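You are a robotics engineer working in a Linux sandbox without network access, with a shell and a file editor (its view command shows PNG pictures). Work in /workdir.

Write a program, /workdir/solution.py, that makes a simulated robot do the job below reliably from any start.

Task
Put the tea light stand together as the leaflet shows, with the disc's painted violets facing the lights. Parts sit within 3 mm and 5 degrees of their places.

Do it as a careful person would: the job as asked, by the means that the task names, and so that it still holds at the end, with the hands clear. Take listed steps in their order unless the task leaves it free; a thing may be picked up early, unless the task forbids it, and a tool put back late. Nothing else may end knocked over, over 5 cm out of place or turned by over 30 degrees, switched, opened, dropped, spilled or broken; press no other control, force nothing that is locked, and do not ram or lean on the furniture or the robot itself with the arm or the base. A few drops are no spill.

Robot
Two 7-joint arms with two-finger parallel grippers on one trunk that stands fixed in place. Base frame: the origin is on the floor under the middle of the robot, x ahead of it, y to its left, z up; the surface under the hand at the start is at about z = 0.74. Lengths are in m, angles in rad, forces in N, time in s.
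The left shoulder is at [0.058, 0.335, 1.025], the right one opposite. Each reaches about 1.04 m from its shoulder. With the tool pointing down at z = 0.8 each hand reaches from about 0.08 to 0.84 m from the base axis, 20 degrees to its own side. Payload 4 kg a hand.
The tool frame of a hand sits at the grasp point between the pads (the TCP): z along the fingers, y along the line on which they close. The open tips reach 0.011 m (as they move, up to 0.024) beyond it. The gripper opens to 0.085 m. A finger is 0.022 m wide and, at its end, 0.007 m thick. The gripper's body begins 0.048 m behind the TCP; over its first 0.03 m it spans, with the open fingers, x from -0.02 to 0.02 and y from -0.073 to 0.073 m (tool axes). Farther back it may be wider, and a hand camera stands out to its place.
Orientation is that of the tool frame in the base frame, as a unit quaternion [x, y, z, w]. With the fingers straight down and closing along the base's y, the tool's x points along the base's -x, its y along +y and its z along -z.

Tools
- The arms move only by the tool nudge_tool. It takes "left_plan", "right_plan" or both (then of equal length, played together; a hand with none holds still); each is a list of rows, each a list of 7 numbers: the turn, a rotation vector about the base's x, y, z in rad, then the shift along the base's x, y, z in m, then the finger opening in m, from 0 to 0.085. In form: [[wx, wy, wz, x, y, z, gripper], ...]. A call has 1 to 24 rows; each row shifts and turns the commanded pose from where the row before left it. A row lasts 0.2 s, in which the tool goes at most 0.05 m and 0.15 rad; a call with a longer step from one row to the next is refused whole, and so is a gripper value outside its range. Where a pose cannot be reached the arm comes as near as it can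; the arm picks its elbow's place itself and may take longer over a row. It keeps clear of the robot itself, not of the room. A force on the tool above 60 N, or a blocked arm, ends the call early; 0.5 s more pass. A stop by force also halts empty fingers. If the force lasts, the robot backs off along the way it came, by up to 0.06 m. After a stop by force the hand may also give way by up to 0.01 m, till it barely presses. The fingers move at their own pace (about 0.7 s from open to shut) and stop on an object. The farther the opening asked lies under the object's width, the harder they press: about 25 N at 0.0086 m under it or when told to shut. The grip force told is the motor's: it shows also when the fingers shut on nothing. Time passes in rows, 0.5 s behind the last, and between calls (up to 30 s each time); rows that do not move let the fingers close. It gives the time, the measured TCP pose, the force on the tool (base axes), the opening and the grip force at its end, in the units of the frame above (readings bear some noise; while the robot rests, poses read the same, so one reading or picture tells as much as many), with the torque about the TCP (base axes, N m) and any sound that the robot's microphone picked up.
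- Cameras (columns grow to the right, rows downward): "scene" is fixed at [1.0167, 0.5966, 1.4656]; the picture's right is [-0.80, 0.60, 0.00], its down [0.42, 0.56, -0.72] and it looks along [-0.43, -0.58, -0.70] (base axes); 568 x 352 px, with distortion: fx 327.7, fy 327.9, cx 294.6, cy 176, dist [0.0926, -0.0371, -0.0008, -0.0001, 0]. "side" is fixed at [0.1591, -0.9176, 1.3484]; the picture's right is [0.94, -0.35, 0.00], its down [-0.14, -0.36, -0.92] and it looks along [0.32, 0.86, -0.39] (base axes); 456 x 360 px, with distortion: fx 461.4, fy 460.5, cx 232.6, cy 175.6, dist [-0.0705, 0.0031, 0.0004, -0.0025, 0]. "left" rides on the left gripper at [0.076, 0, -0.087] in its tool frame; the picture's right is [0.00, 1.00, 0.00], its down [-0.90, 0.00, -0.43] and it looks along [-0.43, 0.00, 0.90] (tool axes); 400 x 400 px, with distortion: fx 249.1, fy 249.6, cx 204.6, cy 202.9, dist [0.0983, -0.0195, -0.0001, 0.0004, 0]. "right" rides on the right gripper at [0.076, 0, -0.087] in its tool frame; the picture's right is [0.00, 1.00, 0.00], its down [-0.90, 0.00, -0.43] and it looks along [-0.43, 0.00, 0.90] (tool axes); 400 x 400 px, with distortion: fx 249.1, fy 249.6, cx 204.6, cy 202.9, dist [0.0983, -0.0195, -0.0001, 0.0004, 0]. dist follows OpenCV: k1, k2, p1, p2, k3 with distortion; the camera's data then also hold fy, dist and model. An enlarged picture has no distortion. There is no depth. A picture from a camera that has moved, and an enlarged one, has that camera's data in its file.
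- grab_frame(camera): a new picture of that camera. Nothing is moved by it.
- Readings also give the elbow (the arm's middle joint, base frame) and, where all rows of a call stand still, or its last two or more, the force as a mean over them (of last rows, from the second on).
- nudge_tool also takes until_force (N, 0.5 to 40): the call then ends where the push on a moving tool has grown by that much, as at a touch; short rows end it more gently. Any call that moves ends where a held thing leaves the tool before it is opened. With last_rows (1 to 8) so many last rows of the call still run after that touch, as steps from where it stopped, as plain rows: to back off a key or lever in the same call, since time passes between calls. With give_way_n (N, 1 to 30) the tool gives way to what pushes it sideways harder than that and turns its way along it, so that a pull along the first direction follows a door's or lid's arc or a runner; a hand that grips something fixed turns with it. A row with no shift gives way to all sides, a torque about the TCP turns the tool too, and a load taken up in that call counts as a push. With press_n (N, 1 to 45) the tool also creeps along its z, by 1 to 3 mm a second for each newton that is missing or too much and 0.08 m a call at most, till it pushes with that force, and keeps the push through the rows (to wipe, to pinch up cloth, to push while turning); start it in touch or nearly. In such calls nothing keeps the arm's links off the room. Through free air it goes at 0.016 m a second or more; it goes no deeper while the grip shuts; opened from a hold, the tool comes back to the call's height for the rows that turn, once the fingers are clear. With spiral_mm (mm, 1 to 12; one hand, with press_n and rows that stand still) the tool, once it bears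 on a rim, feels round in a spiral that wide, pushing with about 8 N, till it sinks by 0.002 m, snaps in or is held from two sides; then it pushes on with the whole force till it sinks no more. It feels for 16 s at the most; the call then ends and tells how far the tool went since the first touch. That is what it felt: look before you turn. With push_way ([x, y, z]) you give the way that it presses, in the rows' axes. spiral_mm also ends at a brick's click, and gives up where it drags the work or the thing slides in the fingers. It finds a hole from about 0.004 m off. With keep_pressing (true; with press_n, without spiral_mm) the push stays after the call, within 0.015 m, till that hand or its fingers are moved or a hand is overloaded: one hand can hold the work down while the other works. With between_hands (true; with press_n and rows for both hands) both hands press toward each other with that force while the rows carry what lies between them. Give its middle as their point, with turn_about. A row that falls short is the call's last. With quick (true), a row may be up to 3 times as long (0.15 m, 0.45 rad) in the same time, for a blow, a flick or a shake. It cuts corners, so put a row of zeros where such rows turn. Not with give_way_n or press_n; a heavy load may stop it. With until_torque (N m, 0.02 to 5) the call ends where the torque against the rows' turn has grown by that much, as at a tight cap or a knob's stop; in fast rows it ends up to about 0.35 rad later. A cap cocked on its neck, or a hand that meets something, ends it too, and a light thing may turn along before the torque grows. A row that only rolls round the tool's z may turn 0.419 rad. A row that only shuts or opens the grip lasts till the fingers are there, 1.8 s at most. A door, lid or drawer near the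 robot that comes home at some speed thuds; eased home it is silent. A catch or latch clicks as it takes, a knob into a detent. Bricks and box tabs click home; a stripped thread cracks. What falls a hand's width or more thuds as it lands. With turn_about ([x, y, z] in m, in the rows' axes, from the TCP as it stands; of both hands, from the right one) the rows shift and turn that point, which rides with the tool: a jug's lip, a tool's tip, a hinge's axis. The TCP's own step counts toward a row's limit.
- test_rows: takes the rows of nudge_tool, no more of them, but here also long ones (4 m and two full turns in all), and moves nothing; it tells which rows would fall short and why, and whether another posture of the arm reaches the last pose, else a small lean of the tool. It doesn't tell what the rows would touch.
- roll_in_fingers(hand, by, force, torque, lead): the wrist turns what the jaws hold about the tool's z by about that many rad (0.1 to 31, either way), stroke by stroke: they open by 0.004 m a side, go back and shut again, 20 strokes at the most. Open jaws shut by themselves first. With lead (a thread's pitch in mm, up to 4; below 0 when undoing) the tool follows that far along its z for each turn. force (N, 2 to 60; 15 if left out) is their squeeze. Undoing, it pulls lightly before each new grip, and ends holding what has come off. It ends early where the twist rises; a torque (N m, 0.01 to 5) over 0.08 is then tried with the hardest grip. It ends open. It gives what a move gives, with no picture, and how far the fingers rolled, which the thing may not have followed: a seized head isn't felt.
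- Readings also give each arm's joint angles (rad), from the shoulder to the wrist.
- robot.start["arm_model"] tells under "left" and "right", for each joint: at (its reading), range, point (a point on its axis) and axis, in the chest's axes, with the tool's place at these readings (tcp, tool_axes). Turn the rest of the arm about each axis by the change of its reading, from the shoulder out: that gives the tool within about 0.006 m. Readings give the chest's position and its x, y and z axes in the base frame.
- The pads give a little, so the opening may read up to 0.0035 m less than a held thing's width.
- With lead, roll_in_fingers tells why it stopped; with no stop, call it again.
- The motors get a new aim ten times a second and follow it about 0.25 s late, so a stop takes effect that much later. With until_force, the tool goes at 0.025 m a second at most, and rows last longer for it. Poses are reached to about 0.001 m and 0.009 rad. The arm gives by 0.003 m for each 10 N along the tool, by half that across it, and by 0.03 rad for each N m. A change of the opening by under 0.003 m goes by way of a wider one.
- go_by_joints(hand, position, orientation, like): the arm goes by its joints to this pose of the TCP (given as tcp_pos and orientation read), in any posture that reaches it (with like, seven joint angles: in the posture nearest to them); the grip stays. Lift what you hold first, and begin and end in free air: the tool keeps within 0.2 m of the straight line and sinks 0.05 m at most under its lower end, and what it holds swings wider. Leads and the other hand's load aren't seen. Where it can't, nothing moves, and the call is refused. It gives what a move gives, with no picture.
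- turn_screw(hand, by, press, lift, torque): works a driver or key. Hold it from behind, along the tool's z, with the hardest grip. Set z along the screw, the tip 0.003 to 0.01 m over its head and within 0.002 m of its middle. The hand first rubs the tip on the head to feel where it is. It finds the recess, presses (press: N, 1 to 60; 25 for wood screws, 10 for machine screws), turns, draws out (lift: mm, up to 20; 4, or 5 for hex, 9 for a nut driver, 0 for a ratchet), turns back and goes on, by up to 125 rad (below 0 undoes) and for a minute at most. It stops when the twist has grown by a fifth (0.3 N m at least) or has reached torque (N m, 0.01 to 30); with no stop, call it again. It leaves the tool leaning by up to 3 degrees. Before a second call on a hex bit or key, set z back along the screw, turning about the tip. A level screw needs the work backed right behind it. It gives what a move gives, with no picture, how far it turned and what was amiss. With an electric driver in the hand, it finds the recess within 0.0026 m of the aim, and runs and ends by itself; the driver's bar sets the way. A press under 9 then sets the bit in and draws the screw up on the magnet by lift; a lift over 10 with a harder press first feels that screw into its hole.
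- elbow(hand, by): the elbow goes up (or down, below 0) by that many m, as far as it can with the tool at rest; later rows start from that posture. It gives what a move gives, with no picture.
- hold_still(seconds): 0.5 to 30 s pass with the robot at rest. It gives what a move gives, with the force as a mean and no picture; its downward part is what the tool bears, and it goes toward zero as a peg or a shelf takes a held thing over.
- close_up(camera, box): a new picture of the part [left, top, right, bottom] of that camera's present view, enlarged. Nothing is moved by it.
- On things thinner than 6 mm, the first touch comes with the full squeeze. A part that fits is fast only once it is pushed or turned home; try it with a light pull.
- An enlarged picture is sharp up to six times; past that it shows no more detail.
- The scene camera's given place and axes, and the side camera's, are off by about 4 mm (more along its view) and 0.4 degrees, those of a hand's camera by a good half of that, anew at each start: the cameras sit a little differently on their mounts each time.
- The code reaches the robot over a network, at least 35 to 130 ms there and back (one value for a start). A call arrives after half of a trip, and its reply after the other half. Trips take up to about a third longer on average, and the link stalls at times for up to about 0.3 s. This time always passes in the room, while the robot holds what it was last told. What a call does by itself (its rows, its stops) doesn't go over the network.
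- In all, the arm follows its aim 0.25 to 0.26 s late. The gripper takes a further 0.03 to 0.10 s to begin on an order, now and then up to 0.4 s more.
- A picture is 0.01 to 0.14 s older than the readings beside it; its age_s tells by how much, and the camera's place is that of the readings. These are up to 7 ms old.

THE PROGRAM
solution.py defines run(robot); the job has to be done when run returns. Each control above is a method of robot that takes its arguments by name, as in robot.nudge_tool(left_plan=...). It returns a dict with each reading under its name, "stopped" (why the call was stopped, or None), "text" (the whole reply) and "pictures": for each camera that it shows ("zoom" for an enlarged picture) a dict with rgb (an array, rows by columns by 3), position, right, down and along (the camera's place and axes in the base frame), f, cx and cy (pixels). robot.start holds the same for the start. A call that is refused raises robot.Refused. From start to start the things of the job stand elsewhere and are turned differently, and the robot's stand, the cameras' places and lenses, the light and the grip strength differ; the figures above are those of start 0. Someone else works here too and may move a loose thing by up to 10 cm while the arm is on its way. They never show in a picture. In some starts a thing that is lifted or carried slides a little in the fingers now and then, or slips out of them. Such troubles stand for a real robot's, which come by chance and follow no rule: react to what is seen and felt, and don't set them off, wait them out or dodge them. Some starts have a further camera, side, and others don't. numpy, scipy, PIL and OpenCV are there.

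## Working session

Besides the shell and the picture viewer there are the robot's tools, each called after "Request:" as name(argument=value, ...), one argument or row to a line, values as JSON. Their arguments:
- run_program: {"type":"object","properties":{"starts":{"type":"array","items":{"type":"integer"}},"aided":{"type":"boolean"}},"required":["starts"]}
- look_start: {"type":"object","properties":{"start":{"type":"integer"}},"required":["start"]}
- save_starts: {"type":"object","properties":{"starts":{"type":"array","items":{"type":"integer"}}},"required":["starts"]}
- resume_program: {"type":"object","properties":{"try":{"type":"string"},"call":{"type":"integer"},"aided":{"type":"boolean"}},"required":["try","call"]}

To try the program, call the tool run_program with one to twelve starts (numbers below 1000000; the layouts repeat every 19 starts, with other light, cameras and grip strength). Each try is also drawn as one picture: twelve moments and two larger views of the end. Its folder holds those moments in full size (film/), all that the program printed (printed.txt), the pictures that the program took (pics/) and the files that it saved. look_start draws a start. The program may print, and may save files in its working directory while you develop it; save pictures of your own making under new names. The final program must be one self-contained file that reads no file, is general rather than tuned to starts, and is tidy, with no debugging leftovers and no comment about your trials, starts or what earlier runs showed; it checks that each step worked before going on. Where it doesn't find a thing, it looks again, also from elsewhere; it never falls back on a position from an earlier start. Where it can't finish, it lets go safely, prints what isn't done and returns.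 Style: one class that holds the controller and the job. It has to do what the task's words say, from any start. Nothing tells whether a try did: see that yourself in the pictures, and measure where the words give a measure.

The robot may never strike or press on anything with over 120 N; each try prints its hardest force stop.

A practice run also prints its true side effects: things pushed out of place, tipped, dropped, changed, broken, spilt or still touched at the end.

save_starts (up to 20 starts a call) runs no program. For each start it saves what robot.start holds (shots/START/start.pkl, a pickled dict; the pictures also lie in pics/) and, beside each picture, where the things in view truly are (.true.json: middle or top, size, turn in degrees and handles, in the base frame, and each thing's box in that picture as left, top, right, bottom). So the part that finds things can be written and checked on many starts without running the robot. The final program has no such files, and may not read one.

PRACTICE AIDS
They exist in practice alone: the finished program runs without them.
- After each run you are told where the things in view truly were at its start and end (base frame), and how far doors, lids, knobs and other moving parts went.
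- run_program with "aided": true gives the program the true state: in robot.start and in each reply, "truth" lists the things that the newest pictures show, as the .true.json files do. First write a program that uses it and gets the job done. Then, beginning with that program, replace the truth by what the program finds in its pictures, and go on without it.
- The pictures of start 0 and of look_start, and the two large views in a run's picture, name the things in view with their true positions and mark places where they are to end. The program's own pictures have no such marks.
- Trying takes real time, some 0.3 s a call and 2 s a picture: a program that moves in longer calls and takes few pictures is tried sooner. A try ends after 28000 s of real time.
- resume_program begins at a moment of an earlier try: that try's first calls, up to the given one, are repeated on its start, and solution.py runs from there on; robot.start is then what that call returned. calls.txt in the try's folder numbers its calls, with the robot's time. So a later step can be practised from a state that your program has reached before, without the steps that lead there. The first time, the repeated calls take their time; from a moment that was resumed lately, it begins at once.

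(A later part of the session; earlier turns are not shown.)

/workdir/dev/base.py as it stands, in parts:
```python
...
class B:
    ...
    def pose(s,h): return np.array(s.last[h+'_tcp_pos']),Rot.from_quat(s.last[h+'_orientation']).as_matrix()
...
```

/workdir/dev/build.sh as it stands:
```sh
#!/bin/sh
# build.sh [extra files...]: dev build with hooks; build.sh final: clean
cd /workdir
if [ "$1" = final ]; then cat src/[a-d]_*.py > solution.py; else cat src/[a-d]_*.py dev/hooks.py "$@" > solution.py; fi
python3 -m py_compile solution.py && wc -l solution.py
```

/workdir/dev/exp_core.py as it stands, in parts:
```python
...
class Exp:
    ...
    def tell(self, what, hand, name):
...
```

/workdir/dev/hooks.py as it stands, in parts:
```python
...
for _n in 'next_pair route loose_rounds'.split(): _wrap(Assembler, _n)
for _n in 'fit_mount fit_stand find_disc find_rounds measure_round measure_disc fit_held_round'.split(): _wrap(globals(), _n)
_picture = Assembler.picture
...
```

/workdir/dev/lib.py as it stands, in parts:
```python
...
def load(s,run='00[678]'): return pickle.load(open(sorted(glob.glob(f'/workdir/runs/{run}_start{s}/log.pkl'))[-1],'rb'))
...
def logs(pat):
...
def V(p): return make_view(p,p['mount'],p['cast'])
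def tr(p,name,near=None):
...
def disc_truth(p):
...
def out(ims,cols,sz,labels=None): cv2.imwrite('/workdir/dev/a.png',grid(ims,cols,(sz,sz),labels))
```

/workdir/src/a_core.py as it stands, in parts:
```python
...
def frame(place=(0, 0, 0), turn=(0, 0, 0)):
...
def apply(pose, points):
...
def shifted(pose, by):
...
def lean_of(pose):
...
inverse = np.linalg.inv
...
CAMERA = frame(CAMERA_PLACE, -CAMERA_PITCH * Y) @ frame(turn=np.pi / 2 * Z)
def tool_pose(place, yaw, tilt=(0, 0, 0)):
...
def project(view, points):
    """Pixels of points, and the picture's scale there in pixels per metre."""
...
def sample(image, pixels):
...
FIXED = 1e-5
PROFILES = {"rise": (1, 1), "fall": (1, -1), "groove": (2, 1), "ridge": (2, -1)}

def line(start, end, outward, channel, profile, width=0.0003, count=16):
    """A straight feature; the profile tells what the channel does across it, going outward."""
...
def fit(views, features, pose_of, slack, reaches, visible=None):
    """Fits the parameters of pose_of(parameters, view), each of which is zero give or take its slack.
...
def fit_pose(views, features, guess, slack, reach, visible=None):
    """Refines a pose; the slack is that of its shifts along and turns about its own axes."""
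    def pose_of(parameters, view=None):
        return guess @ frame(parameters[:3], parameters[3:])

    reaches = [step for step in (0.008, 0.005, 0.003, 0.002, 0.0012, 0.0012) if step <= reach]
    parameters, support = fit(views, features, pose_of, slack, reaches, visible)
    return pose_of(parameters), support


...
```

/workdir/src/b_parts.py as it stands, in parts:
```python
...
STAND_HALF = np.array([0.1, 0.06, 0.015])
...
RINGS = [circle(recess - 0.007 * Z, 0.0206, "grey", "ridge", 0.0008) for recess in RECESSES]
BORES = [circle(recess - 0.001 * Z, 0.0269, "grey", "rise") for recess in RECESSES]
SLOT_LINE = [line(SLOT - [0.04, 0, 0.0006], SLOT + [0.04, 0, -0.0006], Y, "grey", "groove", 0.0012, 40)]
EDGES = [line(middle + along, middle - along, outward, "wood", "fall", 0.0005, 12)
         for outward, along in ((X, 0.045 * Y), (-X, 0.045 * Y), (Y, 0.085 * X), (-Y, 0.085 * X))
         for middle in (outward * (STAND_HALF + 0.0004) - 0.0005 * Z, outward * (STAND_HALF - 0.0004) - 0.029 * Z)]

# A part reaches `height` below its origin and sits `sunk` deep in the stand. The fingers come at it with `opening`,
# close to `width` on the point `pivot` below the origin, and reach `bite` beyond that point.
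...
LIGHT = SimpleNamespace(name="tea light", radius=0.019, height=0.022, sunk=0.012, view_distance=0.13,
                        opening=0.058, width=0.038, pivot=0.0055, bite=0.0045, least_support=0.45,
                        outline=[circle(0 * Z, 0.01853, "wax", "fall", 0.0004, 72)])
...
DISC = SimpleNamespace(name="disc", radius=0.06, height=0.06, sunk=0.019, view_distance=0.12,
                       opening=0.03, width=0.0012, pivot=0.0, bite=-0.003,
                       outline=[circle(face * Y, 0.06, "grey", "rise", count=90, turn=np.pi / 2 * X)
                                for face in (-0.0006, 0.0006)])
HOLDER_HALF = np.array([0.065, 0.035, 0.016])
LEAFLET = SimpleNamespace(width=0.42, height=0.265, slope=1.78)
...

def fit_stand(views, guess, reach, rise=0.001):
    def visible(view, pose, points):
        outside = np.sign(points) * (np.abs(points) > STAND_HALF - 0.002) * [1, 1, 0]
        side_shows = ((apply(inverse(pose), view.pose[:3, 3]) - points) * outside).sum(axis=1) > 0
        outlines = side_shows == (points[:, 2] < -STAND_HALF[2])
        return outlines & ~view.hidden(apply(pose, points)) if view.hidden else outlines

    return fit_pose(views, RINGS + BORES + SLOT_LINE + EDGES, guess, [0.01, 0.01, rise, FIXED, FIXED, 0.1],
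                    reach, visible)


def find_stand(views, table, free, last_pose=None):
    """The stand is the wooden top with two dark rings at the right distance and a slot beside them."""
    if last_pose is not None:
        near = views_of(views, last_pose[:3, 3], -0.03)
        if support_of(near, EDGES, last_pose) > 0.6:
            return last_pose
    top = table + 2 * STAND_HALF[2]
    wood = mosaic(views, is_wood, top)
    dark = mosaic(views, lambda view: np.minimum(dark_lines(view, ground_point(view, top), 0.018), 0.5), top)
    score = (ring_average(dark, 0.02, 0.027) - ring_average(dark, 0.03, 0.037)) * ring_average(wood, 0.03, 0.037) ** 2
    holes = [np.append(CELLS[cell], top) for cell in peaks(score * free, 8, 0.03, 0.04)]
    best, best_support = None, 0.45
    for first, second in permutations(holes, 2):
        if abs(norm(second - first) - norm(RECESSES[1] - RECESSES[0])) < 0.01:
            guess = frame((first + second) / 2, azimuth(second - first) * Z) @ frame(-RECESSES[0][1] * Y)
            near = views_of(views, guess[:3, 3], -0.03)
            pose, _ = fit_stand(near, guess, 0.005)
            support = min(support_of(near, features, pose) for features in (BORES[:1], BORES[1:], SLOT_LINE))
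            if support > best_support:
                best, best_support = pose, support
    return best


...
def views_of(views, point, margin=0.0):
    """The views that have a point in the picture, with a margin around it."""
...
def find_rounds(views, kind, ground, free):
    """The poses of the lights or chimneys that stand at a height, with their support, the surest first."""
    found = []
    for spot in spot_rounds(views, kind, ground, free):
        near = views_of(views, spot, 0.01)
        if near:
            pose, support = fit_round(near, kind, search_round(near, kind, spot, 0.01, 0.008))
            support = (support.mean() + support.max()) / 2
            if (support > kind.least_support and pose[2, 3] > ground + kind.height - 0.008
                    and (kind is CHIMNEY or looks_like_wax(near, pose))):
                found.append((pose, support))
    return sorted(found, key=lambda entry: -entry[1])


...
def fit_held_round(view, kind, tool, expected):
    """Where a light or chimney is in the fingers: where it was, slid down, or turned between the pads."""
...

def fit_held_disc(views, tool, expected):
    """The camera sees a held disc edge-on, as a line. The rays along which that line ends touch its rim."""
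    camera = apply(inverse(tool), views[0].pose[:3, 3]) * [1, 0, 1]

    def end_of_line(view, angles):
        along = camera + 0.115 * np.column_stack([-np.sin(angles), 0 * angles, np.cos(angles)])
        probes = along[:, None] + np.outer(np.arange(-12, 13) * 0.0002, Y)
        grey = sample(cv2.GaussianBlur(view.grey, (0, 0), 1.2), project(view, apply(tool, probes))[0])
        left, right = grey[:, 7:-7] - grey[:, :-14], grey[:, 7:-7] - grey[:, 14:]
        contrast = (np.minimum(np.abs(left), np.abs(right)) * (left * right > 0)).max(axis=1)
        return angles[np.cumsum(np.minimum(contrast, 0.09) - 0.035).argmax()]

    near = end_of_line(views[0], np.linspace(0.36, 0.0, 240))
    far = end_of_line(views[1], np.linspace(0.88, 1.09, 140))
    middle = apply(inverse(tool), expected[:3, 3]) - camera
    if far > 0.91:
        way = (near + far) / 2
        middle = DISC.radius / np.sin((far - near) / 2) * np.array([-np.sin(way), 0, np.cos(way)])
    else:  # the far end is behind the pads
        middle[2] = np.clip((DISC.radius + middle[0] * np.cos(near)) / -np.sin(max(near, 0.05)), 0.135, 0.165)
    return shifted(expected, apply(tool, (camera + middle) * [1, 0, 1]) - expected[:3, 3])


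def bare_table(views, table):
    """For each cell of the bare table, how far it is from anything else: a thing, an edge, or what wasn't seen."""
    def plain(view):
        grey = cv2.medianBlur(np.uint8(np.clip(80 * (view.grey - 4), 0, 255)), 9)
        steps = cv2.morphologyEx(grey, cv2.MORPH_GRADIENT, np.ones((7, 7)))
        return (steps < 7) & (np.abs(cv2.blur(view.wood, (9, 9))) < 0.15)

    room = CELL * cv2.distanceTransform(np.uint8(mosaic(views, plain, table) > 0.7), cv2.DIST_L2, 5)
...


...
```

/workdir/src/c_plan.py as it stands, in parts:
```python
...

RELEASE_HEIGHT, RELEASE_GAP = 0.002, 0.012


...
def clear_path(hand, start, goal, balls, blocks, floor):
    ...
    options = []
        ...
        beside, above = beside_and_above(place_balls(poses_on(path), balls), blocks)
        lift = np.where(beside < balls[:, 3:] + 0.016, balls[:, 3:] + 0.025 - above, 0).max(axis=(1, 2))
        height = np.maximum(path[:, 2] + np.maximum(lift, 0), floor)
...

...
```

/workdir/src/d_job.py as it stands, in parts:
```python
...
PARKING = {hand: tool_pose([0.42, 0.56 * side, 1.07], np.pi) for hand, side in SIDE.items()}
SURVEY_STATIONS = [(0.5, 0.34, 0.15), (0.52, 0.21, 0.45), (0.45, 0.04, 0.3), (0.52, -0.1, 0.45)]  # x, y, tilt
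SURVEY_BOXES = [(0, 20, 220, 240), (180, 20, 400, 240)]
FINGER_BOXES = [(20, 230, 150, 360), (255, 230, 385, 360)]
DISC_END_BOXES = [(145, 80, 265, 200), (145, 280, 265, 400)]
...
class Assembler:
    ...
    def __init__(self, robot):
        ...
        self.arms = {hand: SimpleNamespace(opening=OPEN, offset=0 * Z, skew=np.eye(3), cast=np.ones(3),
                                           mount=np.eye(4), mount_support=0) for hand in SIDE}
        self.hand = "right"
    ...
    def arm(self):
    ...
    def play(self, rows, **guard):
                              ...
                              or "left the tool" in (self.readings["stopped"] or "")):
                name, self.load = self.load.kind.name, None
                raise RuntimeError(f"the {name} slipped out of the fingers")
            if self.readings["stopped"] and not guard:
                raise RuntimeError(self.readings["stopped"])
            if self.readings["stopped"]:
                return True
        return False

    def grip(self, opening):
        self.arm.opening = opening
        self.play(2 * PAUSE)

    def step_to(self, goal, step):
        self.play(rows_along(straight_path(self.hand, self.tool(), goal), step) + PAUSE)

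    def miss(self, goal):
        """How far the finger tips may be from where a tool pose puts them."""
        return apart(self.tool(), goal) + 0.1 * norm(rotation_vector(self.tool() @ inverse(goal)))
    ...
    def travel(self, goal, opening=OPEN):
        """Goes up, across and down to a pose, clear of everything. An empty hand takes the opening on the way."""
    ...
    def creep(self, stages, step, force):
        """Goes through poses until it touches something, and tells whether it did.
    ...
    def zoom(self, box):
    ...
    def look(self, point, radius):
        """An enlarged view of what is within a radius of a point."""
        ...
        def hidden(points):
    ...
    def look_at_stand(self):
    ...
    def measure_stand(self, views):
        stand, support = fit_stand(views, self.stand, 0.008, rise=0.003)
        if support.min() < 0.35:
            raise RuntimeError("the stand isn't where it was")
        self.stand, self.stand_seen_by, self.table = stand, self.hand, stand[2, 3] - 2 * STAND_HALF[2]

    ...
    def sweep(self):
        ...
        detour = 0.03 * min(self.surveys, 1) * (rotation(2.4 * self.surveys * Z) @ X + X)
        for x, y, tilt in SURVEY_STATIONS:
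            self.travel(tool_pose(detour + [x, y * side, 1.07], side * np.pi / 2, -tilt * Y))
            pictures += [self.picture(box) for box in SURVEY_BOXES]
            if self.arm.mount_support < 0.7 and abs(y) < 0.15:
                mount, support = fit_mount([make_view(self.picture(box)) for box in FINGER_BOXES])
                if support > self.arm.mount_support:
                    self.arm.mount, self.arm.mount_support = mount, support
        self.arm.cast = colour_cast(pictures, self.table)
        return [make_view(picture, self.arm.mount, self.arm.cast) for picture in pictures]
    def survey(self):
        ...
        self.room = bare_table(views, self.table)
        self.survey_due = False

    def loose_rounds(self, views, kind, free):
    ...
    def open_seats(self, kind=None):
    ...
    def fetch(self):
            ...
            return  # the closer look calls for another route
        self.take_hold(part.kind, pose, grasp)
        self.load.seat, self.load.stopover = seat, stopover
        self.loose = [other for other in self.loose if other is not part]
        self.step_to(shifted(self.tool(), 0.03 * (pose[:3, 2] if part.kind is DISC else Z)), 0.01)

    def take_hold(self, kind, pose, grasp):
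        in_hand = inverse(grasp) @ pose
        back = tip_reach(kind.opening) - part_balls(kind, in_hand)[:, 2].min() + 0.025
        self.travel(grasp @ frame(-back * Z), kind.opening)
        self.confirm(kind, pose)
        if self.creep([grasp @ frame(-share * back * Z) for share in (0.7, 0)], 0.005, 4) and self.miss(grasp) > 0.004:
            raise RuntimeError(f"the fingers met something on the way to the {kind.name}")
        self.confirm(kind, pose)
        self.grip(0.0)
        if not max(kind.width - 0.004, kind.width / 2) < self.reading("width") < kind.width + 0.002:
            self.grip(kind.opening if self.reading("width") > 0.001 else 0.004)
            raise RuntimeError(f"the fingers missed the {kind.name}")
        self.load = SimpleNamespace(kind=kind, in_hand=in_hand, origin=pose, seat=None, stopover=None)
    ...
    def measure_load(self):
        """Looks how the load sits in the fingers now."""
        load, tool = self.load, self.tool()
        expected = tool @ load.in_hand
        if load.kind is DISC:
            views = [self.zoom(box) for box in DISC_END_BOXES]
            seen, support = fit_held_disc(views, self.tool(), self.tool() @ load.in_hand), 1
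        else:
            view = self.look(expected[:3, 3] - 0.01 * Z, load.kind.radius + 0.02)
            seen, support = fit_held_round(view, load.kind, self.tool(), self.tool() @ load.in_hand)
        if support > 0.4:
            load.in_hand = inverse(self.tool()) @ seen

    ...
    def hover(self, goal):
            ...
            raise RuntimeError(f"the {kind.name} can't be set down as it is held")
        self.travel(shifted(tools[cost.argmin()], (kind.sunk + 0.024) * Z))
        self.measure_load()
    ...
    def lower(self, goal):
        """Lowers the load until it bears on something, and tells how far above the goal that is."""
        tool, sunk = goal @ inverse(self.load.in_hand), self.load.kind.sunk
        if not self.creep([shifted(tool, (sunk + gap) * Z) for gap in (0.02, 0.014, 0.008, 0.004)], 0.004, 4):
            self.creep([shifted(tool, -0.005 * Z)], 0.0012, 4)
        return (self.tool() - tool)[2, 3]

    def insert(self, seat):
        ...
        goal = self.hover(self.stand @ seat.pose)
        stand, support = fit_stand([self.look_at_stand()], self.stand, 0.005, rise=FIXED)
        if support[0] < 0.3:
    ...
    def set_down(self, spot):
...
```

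```bash
cd /workdir && for s in 1 2 5 9; do echo $s; grep -h ' lower ' runs/014_start$s/trace.txt | sed -E 's/^ *[0-9.]+ # *[0-9]+ (.).*-> ([-0-9.]+) .* w ([0-9.]+) F (\[[^]]*\]).*TRUE(.*)/  \1 \2 \3 \4 \5/'; done; cat > dev/t24.py <<'E'
exec(open('/workdir/dev/lib.py').read())
PIV=frame(apply(inverse(CAMERA),-0.008*Z))
for n,L in logs('014*'):
    P=[p for p in L if p['tag'] in('look_at_stand','stand') and not p['load']]
    print(n)
    for a,b in list(zip(P[::2],P[1::2]))[:4]:
        Vs=[V(a),V(b)]; G=a['stand']
        def pose_of(q,v): return v.pose@inverse(PIV@frame(turn=[*q[4:6],0])@inverse(PIV))@inverse(v.pose)@G@frame(q[:3],q[3]*Z)
        o=[]
        for s in (FIXED,.003):
            q,sup=fit(Vs,RINGS+BORES,pose_of,[.01,.01,.003,.1,s,s],[.003,.002,.0012,.0012]); o+=[1e3*(G@frame(q[:3]))[:3,3],1e3*q[4:],sup]
        print('  ',a['cam'][0],*o)
E
python3 dev/t24.py
```

```text
1
  l -0.0005 0.0012 [0.0, 0.1, 0.4]   disc [0.461, 0.029, 0.811] t90
  l -0.0004 0.0382 [0.7, -0.3, 0.6]  light [0.523, 0.082, 0.769] t0
  r -0.0003 0.0376 [0.0, 0.3, 1.8]  light [0.412, 0.095, 0.769] t0
  r 0.0005 0.052 [-0.3, 0.5, 0.8]  imney [0.412, 0.093, 0.791] t0
  r 0.0001 0.0512 [0.3, 0.3, 0.3]  imney [0.523, 0.082, 0.791] t0
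2
  l 0.0109 0.0013 [-0.5, -0.9, 1.3]   disc [0.541, 0.227, 0.811] t90
  l 0.0324 0.0012 [-0.7, 0.1, 0.2]   disc [0.543, 0.226, 0.811] t89
  l 0.0048 0.0012 [0.7, -1.1, 1.2]   disc [0.541, 0.225, 0.811] t90
  r -0.0015 0.038 [-0.7, -0.3, 3.4]  light [0.533, 0.144, 0.769] t0
  r -0.0006 0.0381 [0.4, 0.0, 1.2]  light [0.46, 0.229, 0.769] t1
  l -0.0006 0.0517 [0.4, -0.6, 0.0]  imney [0.531, 0.143, 0.791] t0
  r -0.0012 0.0516 [-0.7, 0.5, 0.7]  imney [0.461, 0.23, 0.791] t0
5
  l -0.0010 0.0012 [-0.2, -0.1, 0.0]   disc [0.475, 0.19, 0.811] t90
  r 0.0005 0.038 [0.5, 0.2, -0.2]  light [0.395, 0.173, 0.769] t0
  r 0.0004 0.0377 [-0.4, 0.0, 0.8]  light [0.486, 0.109, 0.769] t0
  r 0.0012 0.0515 [0.5, -0.2, -0.6]  imney [0.486, 0.109, 0.791] t1
  r 0.0003 0.0522 [-0.2, -0.3, 0.4]  imney [0.394, 0.174, 0.791] t0
9
  l 0.0049 0.0011 [0.8, -0.3, 0.4]   disc [0.608, 0.047, 0.811] t90
  l 0.0003 0.0377 [-0.3, -0.8, 0.1]  light [0.566, -0.022, 0.769] t0
  r 0.0023 0.0376 [0.1, -0.8, 1.0]  light [0.535, 0.086, 0.772] t0
  r -0.0001 0.0518 [-0.3, 0.0, 0.2]  imney [0.535, 0.085, 0.791] t0
  l 0.0043 0.0508 [-1.0, -0.1, 0.4]  imney [0.565, -0.022, 0.791] t1
  l 0.0001 0.0508 [0.4, -0.2, 0.3]  imney [0.566, -0.021, 0.791] t0
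014_start1
   l [464.93  67.84 770.6 ] [ 0. -0.] [0.89 0.95] [464.97  67.9  769.94] [ 1.96 -0.04] [0.91 0.96]
   l [465.1   67.65 770.72] [ 0. -0.] [0.93 0.8 ] [465.11  67.86 769.95] [2.2  0.11] [0.95 0.79]
   l [465.07  67.99 770.22] [0. 0.] [0.77 0.8 ] [465.    67.97 769.96] [0.76 0.78] [0.78 0.8 ]
   r [464.85  68.87 772.14] [0. 0.] [0.68 0.68] [464.75  68.98 770.63] [3.96 1.13] [0.77 0.76]
014_start2
   l [510.47 200.21 770.69] [ 0. -0.] [0.86 0.96] [510.46 200.23 769.82] [ 2.25 -0.98] [0.97 1.  ]
   l [510.67 200.37 770.72] [ 0. -0.] [0.95 0.8 ] [510.54 200.22 769.84] [ 2.2  -0.68] [0.95 0.84]
   r [511.63 199.05 772.95] [ 0. -0.] [0.62 0.75] [511.92 199.23 770.85] [ 6.25 -2.62] [0.98 0.98]
   r [511.45 198.82 772.76] [ 0. -0.] [0.73 0.53] [511.56 199.05 771.27] [ 4.92 -1.71] [0.72 0.72]
014_start5
   l [451.79 158.02 771.76] [0. 0.] [0.73 0.92] [451.8  157.95 770.08] [ 4.88 -0.14] [0.97 1.  ]
   l [451.81 158.24 771.24] [ 0. -0.] [0.8  0.73] [451.64 158.08 769.99] [ 3.5  -0.73] [0.98 0.76]
   r [452.7  156.96 770.66] [0. 0.] [0.96 0.99] [452.71 156.91 770.65] [0.18 1.21] [0.96 0.99]
   r [452.37 156.99 771.22] [0. 0.] [0.76 0.75] [452.41 156.98 771.12] [0.25 0.35] [0.76 0.75]
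014_start9
   l [570.14  36.85 769.82] [ 0. -0.] [0.85 1.  ] [570.07  36.92 769.95] [-0.33 -1.24] [0.91 0.99]
   l [570.06  36.84 770.06] [ 0. -0.] [0.93 0.76] [570.04  36.81 769.84] [ 0.53 -0.66] [0.91 0.77]
   l [569.99  36.47 770.44] [ 0. -0.] [0.78 0.64] [569.91  36.68 770.15] [ 0.58 -2.11] [0.77 0.69]
   r [568.69  36.81 771.6 ] [ 0. -0.] [0.74 0.73] [568.67  36.92 770.85] [ 1.55 -0.86] [0.72 0.73]
```

```bash
cd /workdir && for s in 2 9; do grep -h -E 'measure_load|take_hold ->' runs/014_start$s/trace.txt | grep -E 'disc|imney' | sed -E 's/F \[[^]]*\]//' | cut -c1-220; done;  grep fit_held_round runs/014_start9/trace.txt | tail -3 | cut -c1-250; python3 - <<'E'
exec(open('/workdir/dev/lib.py').read())
ims=[];lab=[]
for pat,idx in (('014_start2',[24,25,26,27,29,30,31,32]),('014_start9',[24,25,26,27,128,129,131])):
    n,L=next(logs(pat))
    for i in idx: ims.append(L[i]['rgb'][:,:,::-1]); lab.append(f'{i} {L[i]["tag"]}')
out(ims,6,260,lab)
E
```

```text
  69.5 # 24 l    take_hold -> None <[569.9 413.9 836.2] y-86.2 t[ 0.3 -2.5]> w 0.0013  in <[ 0.  -0.  27.4] y-0.0 t[-0.  0.]> TRUE  disc [0.572, 0.412, 0.81] t93
  71.1 # 26 l    measure_load  -> None <[568.7 413.5 866.6] y-86.2 t[ 0.3 -2.6]> w 0.0013  in <[ 0.   0.  42.9] y-0.0 t[0. 0.]> TRUE  disc [0.572, 0.414, 0.812] t93
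  74.8 # 28 l        measure_load  -> None <[540.4 225.5 903.2] y-50.6 t[ 0.1 -0.2]> w 0.0013  in <[-0.   0.  42.9] y-0.0 t[0. 0.]> TRUE  disc [0.54, 0.226, 0.848] t90
  83.9 # 31 l      measure_load  -> None <[541.6 226.  886.1] y-50.1 t[ 0.1 -0.3]> w 0.0013  in <[-0.   0.  42.8] y-0.0 t[0. 0.]> TRUE  disc [0.542, 0.226, 0.832] t90
  88.6 # 33 l      measure_load  -> None <[543.1 227.7 906.7] y-50.2 t[ 0.  -0.3]> w 0.0012  in <[ 0.  -0.  70.2] y-0.0 t[0. 0.]> TRUE  disc [0.544, 0.227, 0.831] t90
 251.2 # 67 l    take_hold -> None <[402.3 -17.3 787. ] y-120.5 t[-0.1 -0.4]> w 0.0517  in <[ -0.    0.  -19.5] y-120.8 t[-0.  0.]> TRUE imney [0.402, -0.019, 0.773] t0
 252.8 # 68 l    measure_load  -> None <[401.2 -16.8 817.6] y-120.4 t[-0.1 -0.2]> w 0.0517  in <[  0.3  -0.1 -18.6] y-120.8 t[-0.1 -0. ]> TRUE imney [0.402, -0.018, 0.803] t0
 256.3 # 69 l        measure_load  -> None <[529.8 145.  846.1] y-101.9 t[-0.1  0.2]> w 0.0517  in <[  0.3  -0.3 -18.6] y-120.8 t[-0.1 -0. ]> TRUE imney [0.53, 0.144, 0.831] t1
 358.6 #100 r    take_hold -> None <[ 617.6 -158.9  793.8] y-90.1 t[ 5.9 -0.2]> w 0.0516  in <[  4.1   0.  -19.2] y-90.1 t[ 0.  -9.2]> TRUE imney [0.617, -0.156, 0.778] t15
 360.2 #101 r    measure_load  -> None <[ 618.1 -159.4  823.8] y-90.1 t[ 5.9 -0. ]> w 0.0516  in <[  4.9  -0.1 -17.7] y-90.1 t[-0.  -9.2]> TRUE imney [0.618, -0.157, 0.808] t15
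 365.4 #102 r        measure_load  -> None <[459.8 227.9 848. ] y3.9 t[ 0.6 -9.2]> w 0.0516  in <[  4.9  -0.1 -17.6] y-90.2 t[-0.  -9.2]> TRUE imney [0.461, 0.228, 0.832] t0
  73.3 # 24 l    take_hold -> None <[549.6 253.5 837.9] y-71.7 t[ 1.  -2.3]> w 0.0011  in <[ 0.   0.  27.4] y-0.0 t[0. 0.]> TRUE  disc [0.55, 0.253, 0.81] t92
  74.9 # 26 l    measure_load  -> None <[549.2 252.6 867. ] y-71.7 t[ 1.  -2.4]> w 0.0011  in <[ 1.1 -0.  27.4] y-0.0 t[0. 0.]> TRUE  disc [0.55, 0.252, 0.839] t93
  78.8 # 28 l        measure_load  -> None <[607.9  50.6 884.5] y-74.8 t[-0.   0.2]> w 0.0011  in <[ 1.7  0.  23.6] y-0.0 t[0. 0.]> TRUE  disc [0.608, 0.05, 0.856] t90
 254.1 # 77 r    take_hold -> None <[ 471.1 -322.7  787.9] y-8.2 t[0.3 0.3]> w 0.052  in <[  0.    0.  -19.5] y-8.2 t[0. 0.]> TRUE imney [0.47, -0.322, 0.773] t0
 255.8 # 78 r    measure_load  -> None <[ 471.3 -323.7  817.6] y-8.1 t[0.2 0.2]> w 0.052  in <[ -1.3  -0.1 -18.4] y-8.2 t[-0.  0.]> TRUE imney [0.47, -0.323, 0.803] t0
 261.6 # 79 r        measure_load  -> None <[535.8  86.  848.4] y33.6 t[-0.2 -0.3]> w 0.052  in <[ -1.4  -0.1 -18.4] y-8.2 t[-0.1 -0. ]> TRUE imney [0.535, 0.086, 0.833] t1
 398.6 #128 l    take_hold -> None <[ 323.7 -103.6  787.9] y-152.9 t[-0. -0.]> w 0.0517  in <[  0.   -0.  -19.5] y-152.8 t[-0.  0.]> TRUE imney [0.323, -0.103, 0.773] t0
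 400.2 #129 l    measure_load  -> None <[ 324.3 -103.4  817. ] y-152.7 t[-0.1 -0.2]> w 0.0517  in <[  0.1  -0.2 -17.4] y-152.8 t[-0.1 -0. ]> TRUE imney [0.323, -0.103, 0.802] t0
 404.1 #130 l        measure_load  -> None <[565.1 -22.3 846.7] y-124.8 t[-0.   0.4]> w 0.0513  in <[  0.4  -0.2 -16.7] y-152.8 t[-0.  -0.1]> TRUE imney [0.565, -0.022, 0.83] t0
 413.6 #132 l      measure_load  -> None <[565.1 -22.5 831.7] y-124.8 t[ 0.2 -0. ]> w 0.0508  in <[  0.1  -0.1 -12.8] y-152.8 t[-0.  -0.1]> TRUE imney [0.565, -0.022, 0.811] t1
 450.8 #140 l    take_hold -> None <[609.4  47.3 838.5] y-74.4 t[0.2 0.1]> w 0.001  in <[-0.   0.  27.4] y-0.0 t[0. 0.]> TRUE  disc [0.608, 0.05, 0.811] t90
 450.8 #142 l    measure_load  -> None <[609.5  47.4 838.6] y-74.4 t[0.3 0.1]> w 0.001  in <[-2.6  0.  26.1] y-0.0 t[-0.  0.]> TRUE  disc [0.608, 0.05, 0.811] t90
 400.2 #129 l    fit_held_round v chimney <[ 324.3 -103.4  817. ] y-152.7 t[-0.1 -0.2]> <[ 324.2 -103.4  836.5] y0.0 t[-0.1 -0.2]> -> (<[ 324.2 -103.6  834.5] y0.0 t[-0.1 -0.2]> 0.9636) 0.0s
 404.1 #130 l        fit_held_round v chimney <[565.1 -22.3 846.7] y-124.8 t[-0.   0.4]> <[565.4 -22.4 864.1] y28.0 t[0.  0.5]> -> (<[565.2 -22.7 863.3] y28.0 t[0.  0.4]> 0.6667) 0.1s
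 413.6 #132 l      fit_held_round v chimney <[565.1 -22.5 831.7] y-124.8 t[ 0.2 -0. ]> <[565.1 -23.  848.3] y28.0 t[ 0.3 -0. ]> -> (<[565.2 -22.7 844.4] y28.0 t[ 0.3 -0.1]> 0.7273) 0.0s
```

View /workdir/dev/a.png

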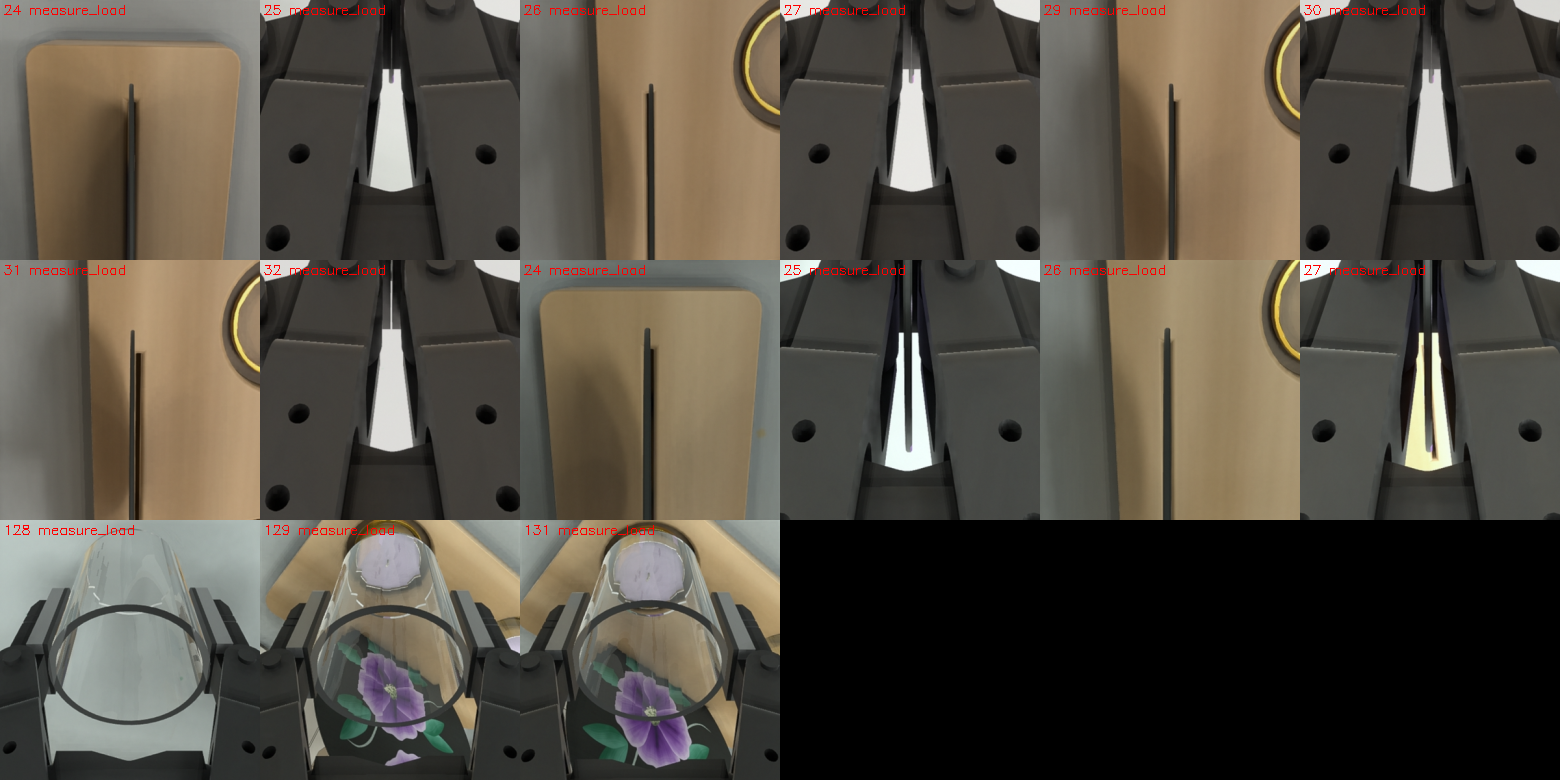

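```bash
cd /workdir && python3 - <<'E'
def sub(p,*pairs):
    s=open(p).read()
    for a,b in zip(pairs[::2],pairs[1::2]):
        assert s.count(a)==1,(p,a,s.count(a)); s=s.replace(a,b)
    open(p,'w').write(s)
open('dev/ed.py','w').write('''def sub(p,*pairs):
    p='/workdir/'+p; s=open(p).read()
    for a,b in zip(pairs[::2],pairs[1::2]):
        assert s.count(a)==1,(p,a,s.count(a)); s=s.replace(a,b)
    open(p,'w').write(s)
def between(p,a,b,new):
    p='/workdir/'+p; s=open(p).read(); i=s.index(a); j=s.index(b,i+1); open(p,'w').write(s[:i]+new+s[j:])
''')
E
python3 - <<'E'
import sys; sys.path.insert(0,'/workdir/dev')
from ed import *
between('src/b_parts.py','def fit_stand(','def find_stand','''def stand_outline_shows(view, pose, points):
    """Which points can be seen, and which of each side's upper and lower edge outlines the wood."""
    outside = np.sign(points) * (np.abs(points) > STAND_HALF - 0.002) * [1, 1, 0]
    side_shows = ((apply(inverse(pose), view.pose[:3, 3]) - points) * outside).sum(axis=1) > 0
    outlines = side_shows == (points[:, 2] < -STAND_HALF[2])
    return outlines & ~view.hidden(apply(pose, points)) if view.hidden else outlines


def fit_stand(views, guess, rise=0.001):
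    return fit_pose(views, STAND_OUTLINE, guess, [0.01, 0.01, rise, FIXED, FIXED, 0.1], 0.005, stand_outline_shows)


def fit_stand_and_aim(views, guess, aim_slack):
    """Fits the stand together with a small turn of the camera about the finger pads, which they can't tell."""
    pads = frame(apply(inverse(CAMERA), -0.008 * Z))

    def aim_of(parameters):
        return pads @ frame(turn=[*parameters[4:], 0]) @ inverse(pads)

    def stand_of(parameters):
        return guess @ frame(parameters[:3], parameters[3] * Z)

    def pose_of(parameters, view):
        return view.pose @ inverse(view.pose @ aim_of(parameters)) @ stand_of(parameters)

    parameters, support = fit(views, STAND_OUTLINE, pose_of, [0.01, 0.01, 0.003, 0.1, aim_slack, aim_slack],
                              REACHES, stand_outline_shows)
    return stand_of(parameters), aim_of(parameters), support.mean()


''')
sub('src/b_parts.py','pose, _ = fit_stand(near, guess, 0.005)','pose, _ = fit_stand(near, guess)',
'''outward * (STAND_HALF - 0.0004) - 0.029 * Z)]
''','''outward * (STAND_HALF - 0.0004) - 0.029 * Z)]
STAND_OUTLINE = RINGS + BORES + SLOT_LINE + EDGES
''',
'''        near = views_of(views, spot, 0.01)
''','''        near = views_of(views, spot, 0.7 * kind.radius)
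''',
'''            if (support > kind.least_support and pose[2, 3] > ground + kind.height - 0.008
''','''            if (support > kind.least_support and pose[2, 3] > ground + kind.height - 0.008 and lean_of(pose) < 0.75
''')
between('src/b_parts.py','def fit_held_disc(','def bare_table','''def held_disc_middle(views, tool):
    """Where a held disc's middle is in the tool frame; beyond DEEPEST_SEEN it is at least that far.

    The camera sees the disc edge-on, as a line. The rays along which that line ends touch its rim.
    """
    camera = apply(inverse(tool), views[0].pose[:3, 3]) * [1, 0, 1]

    def end_of_line(view, angles):
        along = camera + 0.115 * np.column_stack([-np.sin(angles), 0 * angles, np.cos(angles)])
        probes = along[:, None] + np.outer(np.arange(-9, 10) * 0.0002, Y)
        grey = sample(cv2.GaussianBlur(view.grey, (0, 0), 1.2), project(view, apply(tool, probes))[0])
        left, right = grey[:, 7:-7] - grey[:, :-14], grey[:, 7:-7] - grey[:, 14:]
        contrast = (np.minimum(np.abs(left), np.abs(right)) * (left * right > 0)).max(axis=1)
        return angles[np.cumsum(np.minimum(contrast, 0.09) - 0.035).argmax()]

    near = end_of_line(views[0], np.linspace(0.36, 0.0, 240))
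    far = end_of_line(views[1], np.linspace(0.88, 1.09, 140))
    way = (near + far) / 2
    return camera + DISC.radius / np.sin((far - near) / 2) * np.array([-np.sin(way), 0, np.cos(way)])


''')
sub('src/b_parts.py','HOLDER_HALF = np','DEEPEST_SEEN = 0.043\nHOLDER_HALF = np')
sub('src/a_core.py','''PROFILES = {''','''REACHES = [0.008, 0.005, 0.003, 0.002, 0.0012, 0.0012]
PROFILES = {''','''    reaches = [step for step in (0.008, 0.005, 0.003, 0.002, 0.0012, 0.0012) if step <= reach]
    parameters, support = fit(views, features, pose_of, slack, reaches, visible)
''','''    parameters, support = fit(views, features, pose_of, slack, REACHES[REACHES.index(reach):], visible)
''')
sub('src/c_plan.py','RELEASE_HEIGHT, RELEASE_GAP = 0.002, 0.012','RELEASE_HEIGHT, RELEASE_GAP = 0.002, 0.012\nHEADROOM = 0.034',
'balls[:, 3:] + 0.025 - above','balls[:, 3:] + HEADROOM - above')
sub('src/d_job.py',
'''SURVEY_STATIONS = [(0.5, 0.34, 0.15), (0.52, 0.21, 0.45), (0.45, 0.04, 0.3), (0.52, -0.1, 0.45)]  # x, y, tilt
SURVEY_BOXES = [(0, 20, 220, 240), (180, 20, 400, 240)]
''','''SURVEY_STATIONS = [(0.47, 0.35, 3.8, -0.1), (0.44, 0.24, 3.1, -0.1), (0.51, 0.2, 2.5, -0.1),  # x, y, yaw, tilt
                   (0.54, 0.34, 1.3, 0.35), (0.48, 0.04, 1.4, 0.4), (0.44, -0.12, 2.2, 0.55)]
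SURVEY_BOXES = [(0, 10, 232, 242), (168, 10, 400, 242)]
''',
'mount=np.eye(4), mount_support=0)','mount=np.eye(4), mount_support=0, aim_slack=0.004)',
'''        stand, support = fit_stand(views, self.stand, 0.008, rise=0.003)
        if support.min() < 0.35:
            raise RuntimeError("the stand isn't where it was")
''','''        stand, aim, support = fit_stand_and_aim(views, self.stand, self.arm.aim_slack)
        if support < 0.45:
            raise RuntimeError("the stand isn't where it was")
        self.arm.mount, self.arm.aim_slack = self.arm.mount @ aim, FIXED
''',
'''        for x, y, tilt in SURVEY_STATIONS:
            self.travel(tool_pose(detour + [x, y * side, 1.07], side * np.pi / 2, -tilt * Y))
''','''        for x, y, yaw, tilt in SURVEY_STATIONS:
            self.travel(tool_pose(detour + [x, y * side, 1.07], yaw * side, -tilt * Y))
''',
'''            if self.arm.mount_support < 0.7 and abs(y) < 0.15:''','''            if self.arm.mount_support < 0.75 and abs(y) < 0.21:''',
'''                    self.arm.mount, self.arm.mount_support = mount, support
''','''                    self.arm.mount, self.arm.mount_support, self.arm.aim_slack = mount, support, 0.004
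''',
'''        self.survey_due = False
''','''        self.survey_due = len(self.loose) < len(self.open_seats()) and self.surveys % 2 == 1
''',
'''        self.take_hold(part.kind, pose, grasp)
        self.load.seat, self.load.stopover = seat, stopover
        self.loose = [other for other in self.loose if other is not part]
        self.step_to(shifted(self.tool(), 0.03 * (pose[:3, 2] if part.kind is DISC else Z)), 0.01)
''','''        self.take_hold(part.kind, pose, grasp)
        if self.lift(pose[:3, 2] if part.kind is DISC else Z):
            self.load.seat, self.load.stopover = seat, stopover
            self.loose = [other for other in self.loose if other is not part]

    def lift(self, up):
        """Lifts the load a little. If it slides far in the fingers, puts it back and lets go instead."""
        grasp, kind, depth = self.tool(), self.load.kind, self.load.in_hand[2, 3]
        self.step_to(shifted(grasp, 0.03 * up), 0.01)
        self.measure_load()
        if self.load.in_hand[2, 3] - depth < (0.006 if kind is LIGHT else 0.012):
            return True
        self.creep([grasp], 0.002, 4)
        self.load = None
        self.grip(kind.opening)
        return False
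''',
'''        load, tool = self.load, self.tool()
        expected = tool @ load.in_hand
        if load.kind is DISC:
            views = [self.zoom(box) for box in DISC_END_BOXES]
            seen, support = fit_held_disc(views, self.tool(), self.tool() @ load.in_hand), 1
        else:
            view = self.look(expected[:3, 3] - 0.01 * Z, load.kind.radius + 0.02)
            seen, support = fit_held_round(view, load.kind, self.tool(), self.tool() @ load.in_hand)
        if support > 0.4:
''','''        load = self.load
        if load.kind is DISC:
            load.in_hand[:3, 3] = held_disc_middle([self.zoom(box) for box in DISC_END_BOXES], self.tool())
            return
        view = self.look((self.tool() @ load.in_hand)[:3, 3] - 0.01 * Z, load.kind.radius + 0.02)
        seen, support = fit_held_round(view, load.kind, self.tool(), self.tool() @ load.in_hand)
        if support > 0.4:
''',
'''        load = self.load
        self.measure_load()
        if load.stopover is None:
            self.insert(load.seat)
        else:
            self.set_down(load.stopover)
''','''        if self.load.stopover is None:
            self.insert(self.load.seat)
        else:
            self.set_down(self.load.stopover)
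''',
'(kind.sunk + 0.024) * Z))','(kind.sunk + HEADROOM) * Z))',
'''        tool, sunk = goal @ inverse(self.load.in_hand), self.load.kind.sunk
        if not self.creep([shifted(tool, (sunk + gap) * Z) for gap in (0.02, 0.014, 0.008, 0.004)], 0.004, 4):
            self.creep([shifted(tool, -0.005 * Z)], 0.0012, 4)
        return (self.tool() - tool)[2, 3]
''','''        load = self.load
        tool = goal @ inverse(load.in_hand)
        if not self.creep([shifted(tool, (load.kind.sunk + gap) * Z) for gap in (0.02, 0.01, 0.004)], 0.005, 4):
            self.creep([shifted(tool, -0.006 * Z)], 0.0013, 4)
        self.measure_load()
        for _ in range(2):
            if load.kind is DISC and load.in_hand[2, 3] > DEEPEST_SEEN:
                self.grip_deeper()
        return (self.tool() @ load.in_hand - goal)[2, 3]

    def grip_deeper(self):
        """Slides the loosened fingers down the standing disc."""
        self.grip(0.005)
        self.step_to(shifted(self.tool(), -0.02 * Z), 0.01)
        self.grip(0.0)
        self.measure_load()
''',
'fit_stand([self.look_at_stand()], self.stand, 0.005, rise=FIXED)','fit_stand([self.look_at_stand()], self.stand, rise=FIXED)')
sub('dev/hooks.py',"fit_mount fit_stand find","fit_mount fit_stand fit_stand_and_aim find")
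E
python3 - <<'E'
exec(open('/workdir/dev/lib.py').read())
for n,L in logs('014*'):
    last=None; o=[]
    for i,p in enumerate(L[28:],28):
        t=tr(p,'finished violet disc')
        if t and t['tilt']!=last: o.append((i,p['tag'],t['tilt'])); last=t['tilt']
    print(n,o)
    for i,p in enumerate(L):
        if tuple(p['box'])==DISC_END_BOXES[0]: print('  ',i,1e3*held_disc_middle([V(p),V(L[i+1])],p['tool']),1e3*apply(inverse(p['tool']),disc_truth(p)[:3,3]))
E
```

```text
014_start1 [(28, 'look_at_stand', 90), (29, 'examine', 89), (75, 'examine', 88), (83, 'measure_load', 90), (85, 'examine', 86), (109, 'measure_load', 90)]
   24 [-1.2  0.  24.6] [-0.71  0.06 27.79]
   26 [-14.7    0.    38.41] [-1.52 -0.59 31.14]
   83 [ 1.22  0.   27.48] [ 1.14 -0.52 27.96]
   109 [ 0.61  0.   26.32] [ 0.67 -0.94 26.88]
014_start2 [(28, 'look_at_stand', 90)]
   24 [-58.86   0.    97.85] [-0.23 -0.85 54.72]
   26 [-1.4   0.   50.35] [-0.79  0.12 55.18]
   29 [-1.4   0.   50.35] [-0.   -0.07 54.23]
   31 [-34.16   0.    77.43] [ 0.82  0.1  75.75]
014_start5 [(28, 'look_at_stand', 90)]
   24 [ 0.23  0.   26.31] [ 0.78 -0.95 27.12]
   26 [ 0.06  0.   26.2 ] [ 0.61  0.11 26.84]
014_start9 [(28, 'look_at_stand', 90)]
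   24 [ 1.17  0.   27.28] [ 0.91  0.7  28.08]
   26 [ 1.32  0.   25.7 ] [ 0.48 -0.14 28.37]
   140 [-2.57  0.   26.1 ] [-2.77  0.71 27.62]
```

```bash
cd /workdir && python3 - <<'E'
import sys; sys.path.insert(0,'/workdir/dev')
from ed import *
between('src/b_parts.py','    def end_of_line(','    way = (near','''    def end_of_line(view, angles, beside):
        along = camera + 0.115 * np.column_stack([-np.sin(angles), 0 * angles, np.cos(angles)])
        grey = cv2.GaussianBlur(view.grey, (0, 0), 1.2)
        middle, *sides = (sample(grey, project(view, apply(tool, along[:, None] + np.outer(offsets, Y)))[0])
                          for offsets in ([0], beside, -beside))
        contrast = np.maximum((sides - middle).max(axis=2).min(axis=0), (middle - sides).max(axis=2).min(axis=0))
        return angles[np.cumsum(np.clip(contrast, 0, 0.14) - 0.06).argmax()]

    near = end_of_line(views[0], np.linspace(0.28, 0.0, 190), np.linspace(0.0014, 0.004, 5))
    far = end_of_line(views[1], np.linspace(0.88, 1.09, 140), np.array([0.0014]))
''')
E
cat > dev/t25.py <<'E'
exec(open('/workdir/dev/lib.py').read())
for n,L in [l for pat in sys.argv[1:] for l in logs(pat)]:
    o=[]
    for i,p in enumerate(L):
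        T=p['tool'] if 'tool' in p else p['tools']['left']
        if tuple(p['box'])==DISC_END_BOXES[0] and p['tag'] not in('between','released'): o.append(1e3*(held_disc_middle([V(p),V(L[i+1])],T)-apply(inverse(T),disc_truth(p)[:3,3]))[::2].round(4))
    print(n,*o)
E
python3 dev/t25.py '013*' '014*'; grep -E 'disc' runs/014_start9/trace.txt | grep -E 'lower|plumb|grip|measure_disc|let_go ->' | cut -c1-250; dev/build.sh
```

```text
013_start0 [-0.2 -0.3] [-0.6  0.1] [ 1.  -0.1] [ 0.1 -0.1]
013_start1 [-0.8 -0.2] [-1.5  3.6] [-0.8 -0.1] [-0.2 -0.3]
013_start12 [-0.6 -0.2] [-0.4  0.6] [ 0.2 -0.1] [ 0.9 -0.9]
013_start13 [-0.9 -0.3] [-0.7 -0.2] [-0.2 -0.4] [ 8.5 -5.6]
013_start18 [ 0.9 -0.2] [0.6 0.3] [ 0.3 -0.3] [ 0.5 -1.3]
013_start4 [-0.4 -0.1] [-1.  -0.3] [0.4 0.1] [ 0.1 -0.2]
013_start6 [-0.2 -0.5] [-0.1 -2.5] [-0.6 -0.8] [-1.3 -0.3]
013_start8 [ 0.9 -0.6] [0.4 0.3] [ 0.7 -0.6] [ 0.4 -0.4]
014_start1 [-1.3  1.6] [-0.  -0.6] [ 0.1 -0.5] [-0.2 -0.5]
014_start2 [-1.3 -4.2] [-0.8 -4.7] [-1.6 -3.8] [  1.5 -28.5]
014_start5 [-0.6 -0.7] [-0.5 -0.7]
014_start9 [ 0.2 -0.6] [ 0.5 -1. ] [-0.  -0.8]
  63.7 # 24 l    measure_disc (v v) <[550.  252.4 809.8] y108.0 t[ 0.9 -2.3]> -> <[550.6 252.6 809.9] y-71.8 t[ 1.  -2.4]> 0.0s
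  73.3 # 24 l      grip  0.0000 -> None <[549.6 253.5 837.9] y-71.7 t[ 1.  -2.3]> w 0.0011 F [-0.5, 0.0, -0.5] in  TRUE  disc [0.55, 0.253, 0.81] t92
  87.9 # 29 l      lower  <[608.4  47.6 810.7] y-74.4 t[-0.  0.]> -> 0.0049 <[608.5  48.5 839.2] y-74.3 t[-0.4 -0.1]> w 0.0011 F [0.8, -0.3, 0.4] in <[ 1.7  0.  23.6] y-0.0 t[0. 0.]> TRUE  disc [0.608, 0.047, 0.811] t90
  90.1 # 29 l        hold_plumb  <[608.4  47.6 810.7] y-74.4 t[-0.  0.]> 0.8397 -> None <[607.7  49.1 839.4] y-74.3 t[0.  0.1]> w 0.0011 F [1.2, 1.2, -0.2] in <[ 1.7  0.  23.6] y-0.0 t[0. 0.]> TRUE  disc [0.607, 0.048, 0.811] t90
  91.3 # 29 l        grip  0.0300 -> None <[607.7  49.  839.5] y-74.3 t[0.  0.1]> w 0.0302 F [0.1, -0.5, 0.4] in  TRUE  disc [0.607, 0.05, 0.811] t90
  93.2 # 29 l      let_go -> None <[608.1  47.8 910.2] y-74.3 t[ 0.  -0.1]> w 0.0302 F [0.1, -0.8, -0.4] in  TRUE  disc [0.607, 0.05, 0.811] t90
 102.2 # 33 l    measure_disc (v v) <[608.7  47.5 810.7] y-74.5 t[-0.  0.]> -> <[607.6  49.8 810.5] y-74.5 t[ 0.  -0.2]> 0.0s
 440.6 #140 l    measure_disc (v v) <[608.8  47.9 811.2] y-74.2 t[-0. -0.]> -> <[607.5  50.1 811.2] y-74.5 t[ 0.1 -0.4]> 0.0s
 450.8 #140 l      grip  0.0000 -> None <[609.4  47.3 838.5] y-74.4 t[0.2 0.1]> w 0.001 F [-0.2, -0.1, 0.0] in  TRUE  disc [0.608, 0.05, 0.811] t90
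 453.3 #142 l      hold_plumb  <[609.3  47.4 811. ] y-74.2 t[-0. -0.]> 0.8391 -> None <[609.6  45.3 838.5] y-74.1 t[-0.2 -0. ]> w 0.001 F [0.7, 0.3, 0.4] in <[-2.6  0.  26.1] y-0.0 t[-0.  0.]> TRUE  disc [0.608, 0.048, 0.811] t90
 454.6 #142 l      grip  0.0300 -> None <[609.6  45.3 838.5] y-74.1 t[-0.2 -0. ]> w 0.0301 F [-0.1, -0.2, 0.7] in  TRUE  disc [0.608, 0.048, 0.811] t90
 456.5 #142 l    let_go -> None <[608.1  44.6 909.7] y-74.1 t[-0.2 -0.1]> w 0.0301 F [0.3, -0.6, 0.5] in  TRUE  disc [0.608, 0.048, 0.811] t90
 465.5 #146 l    measure_disc (v v) <[609.3  47.4 811. ] y-74.2 t[-0. -0.]> -> <[608.7  48.2 811.8] y-74.3 t[-0.   0.1]> 0.0s
1449 solution.py
```

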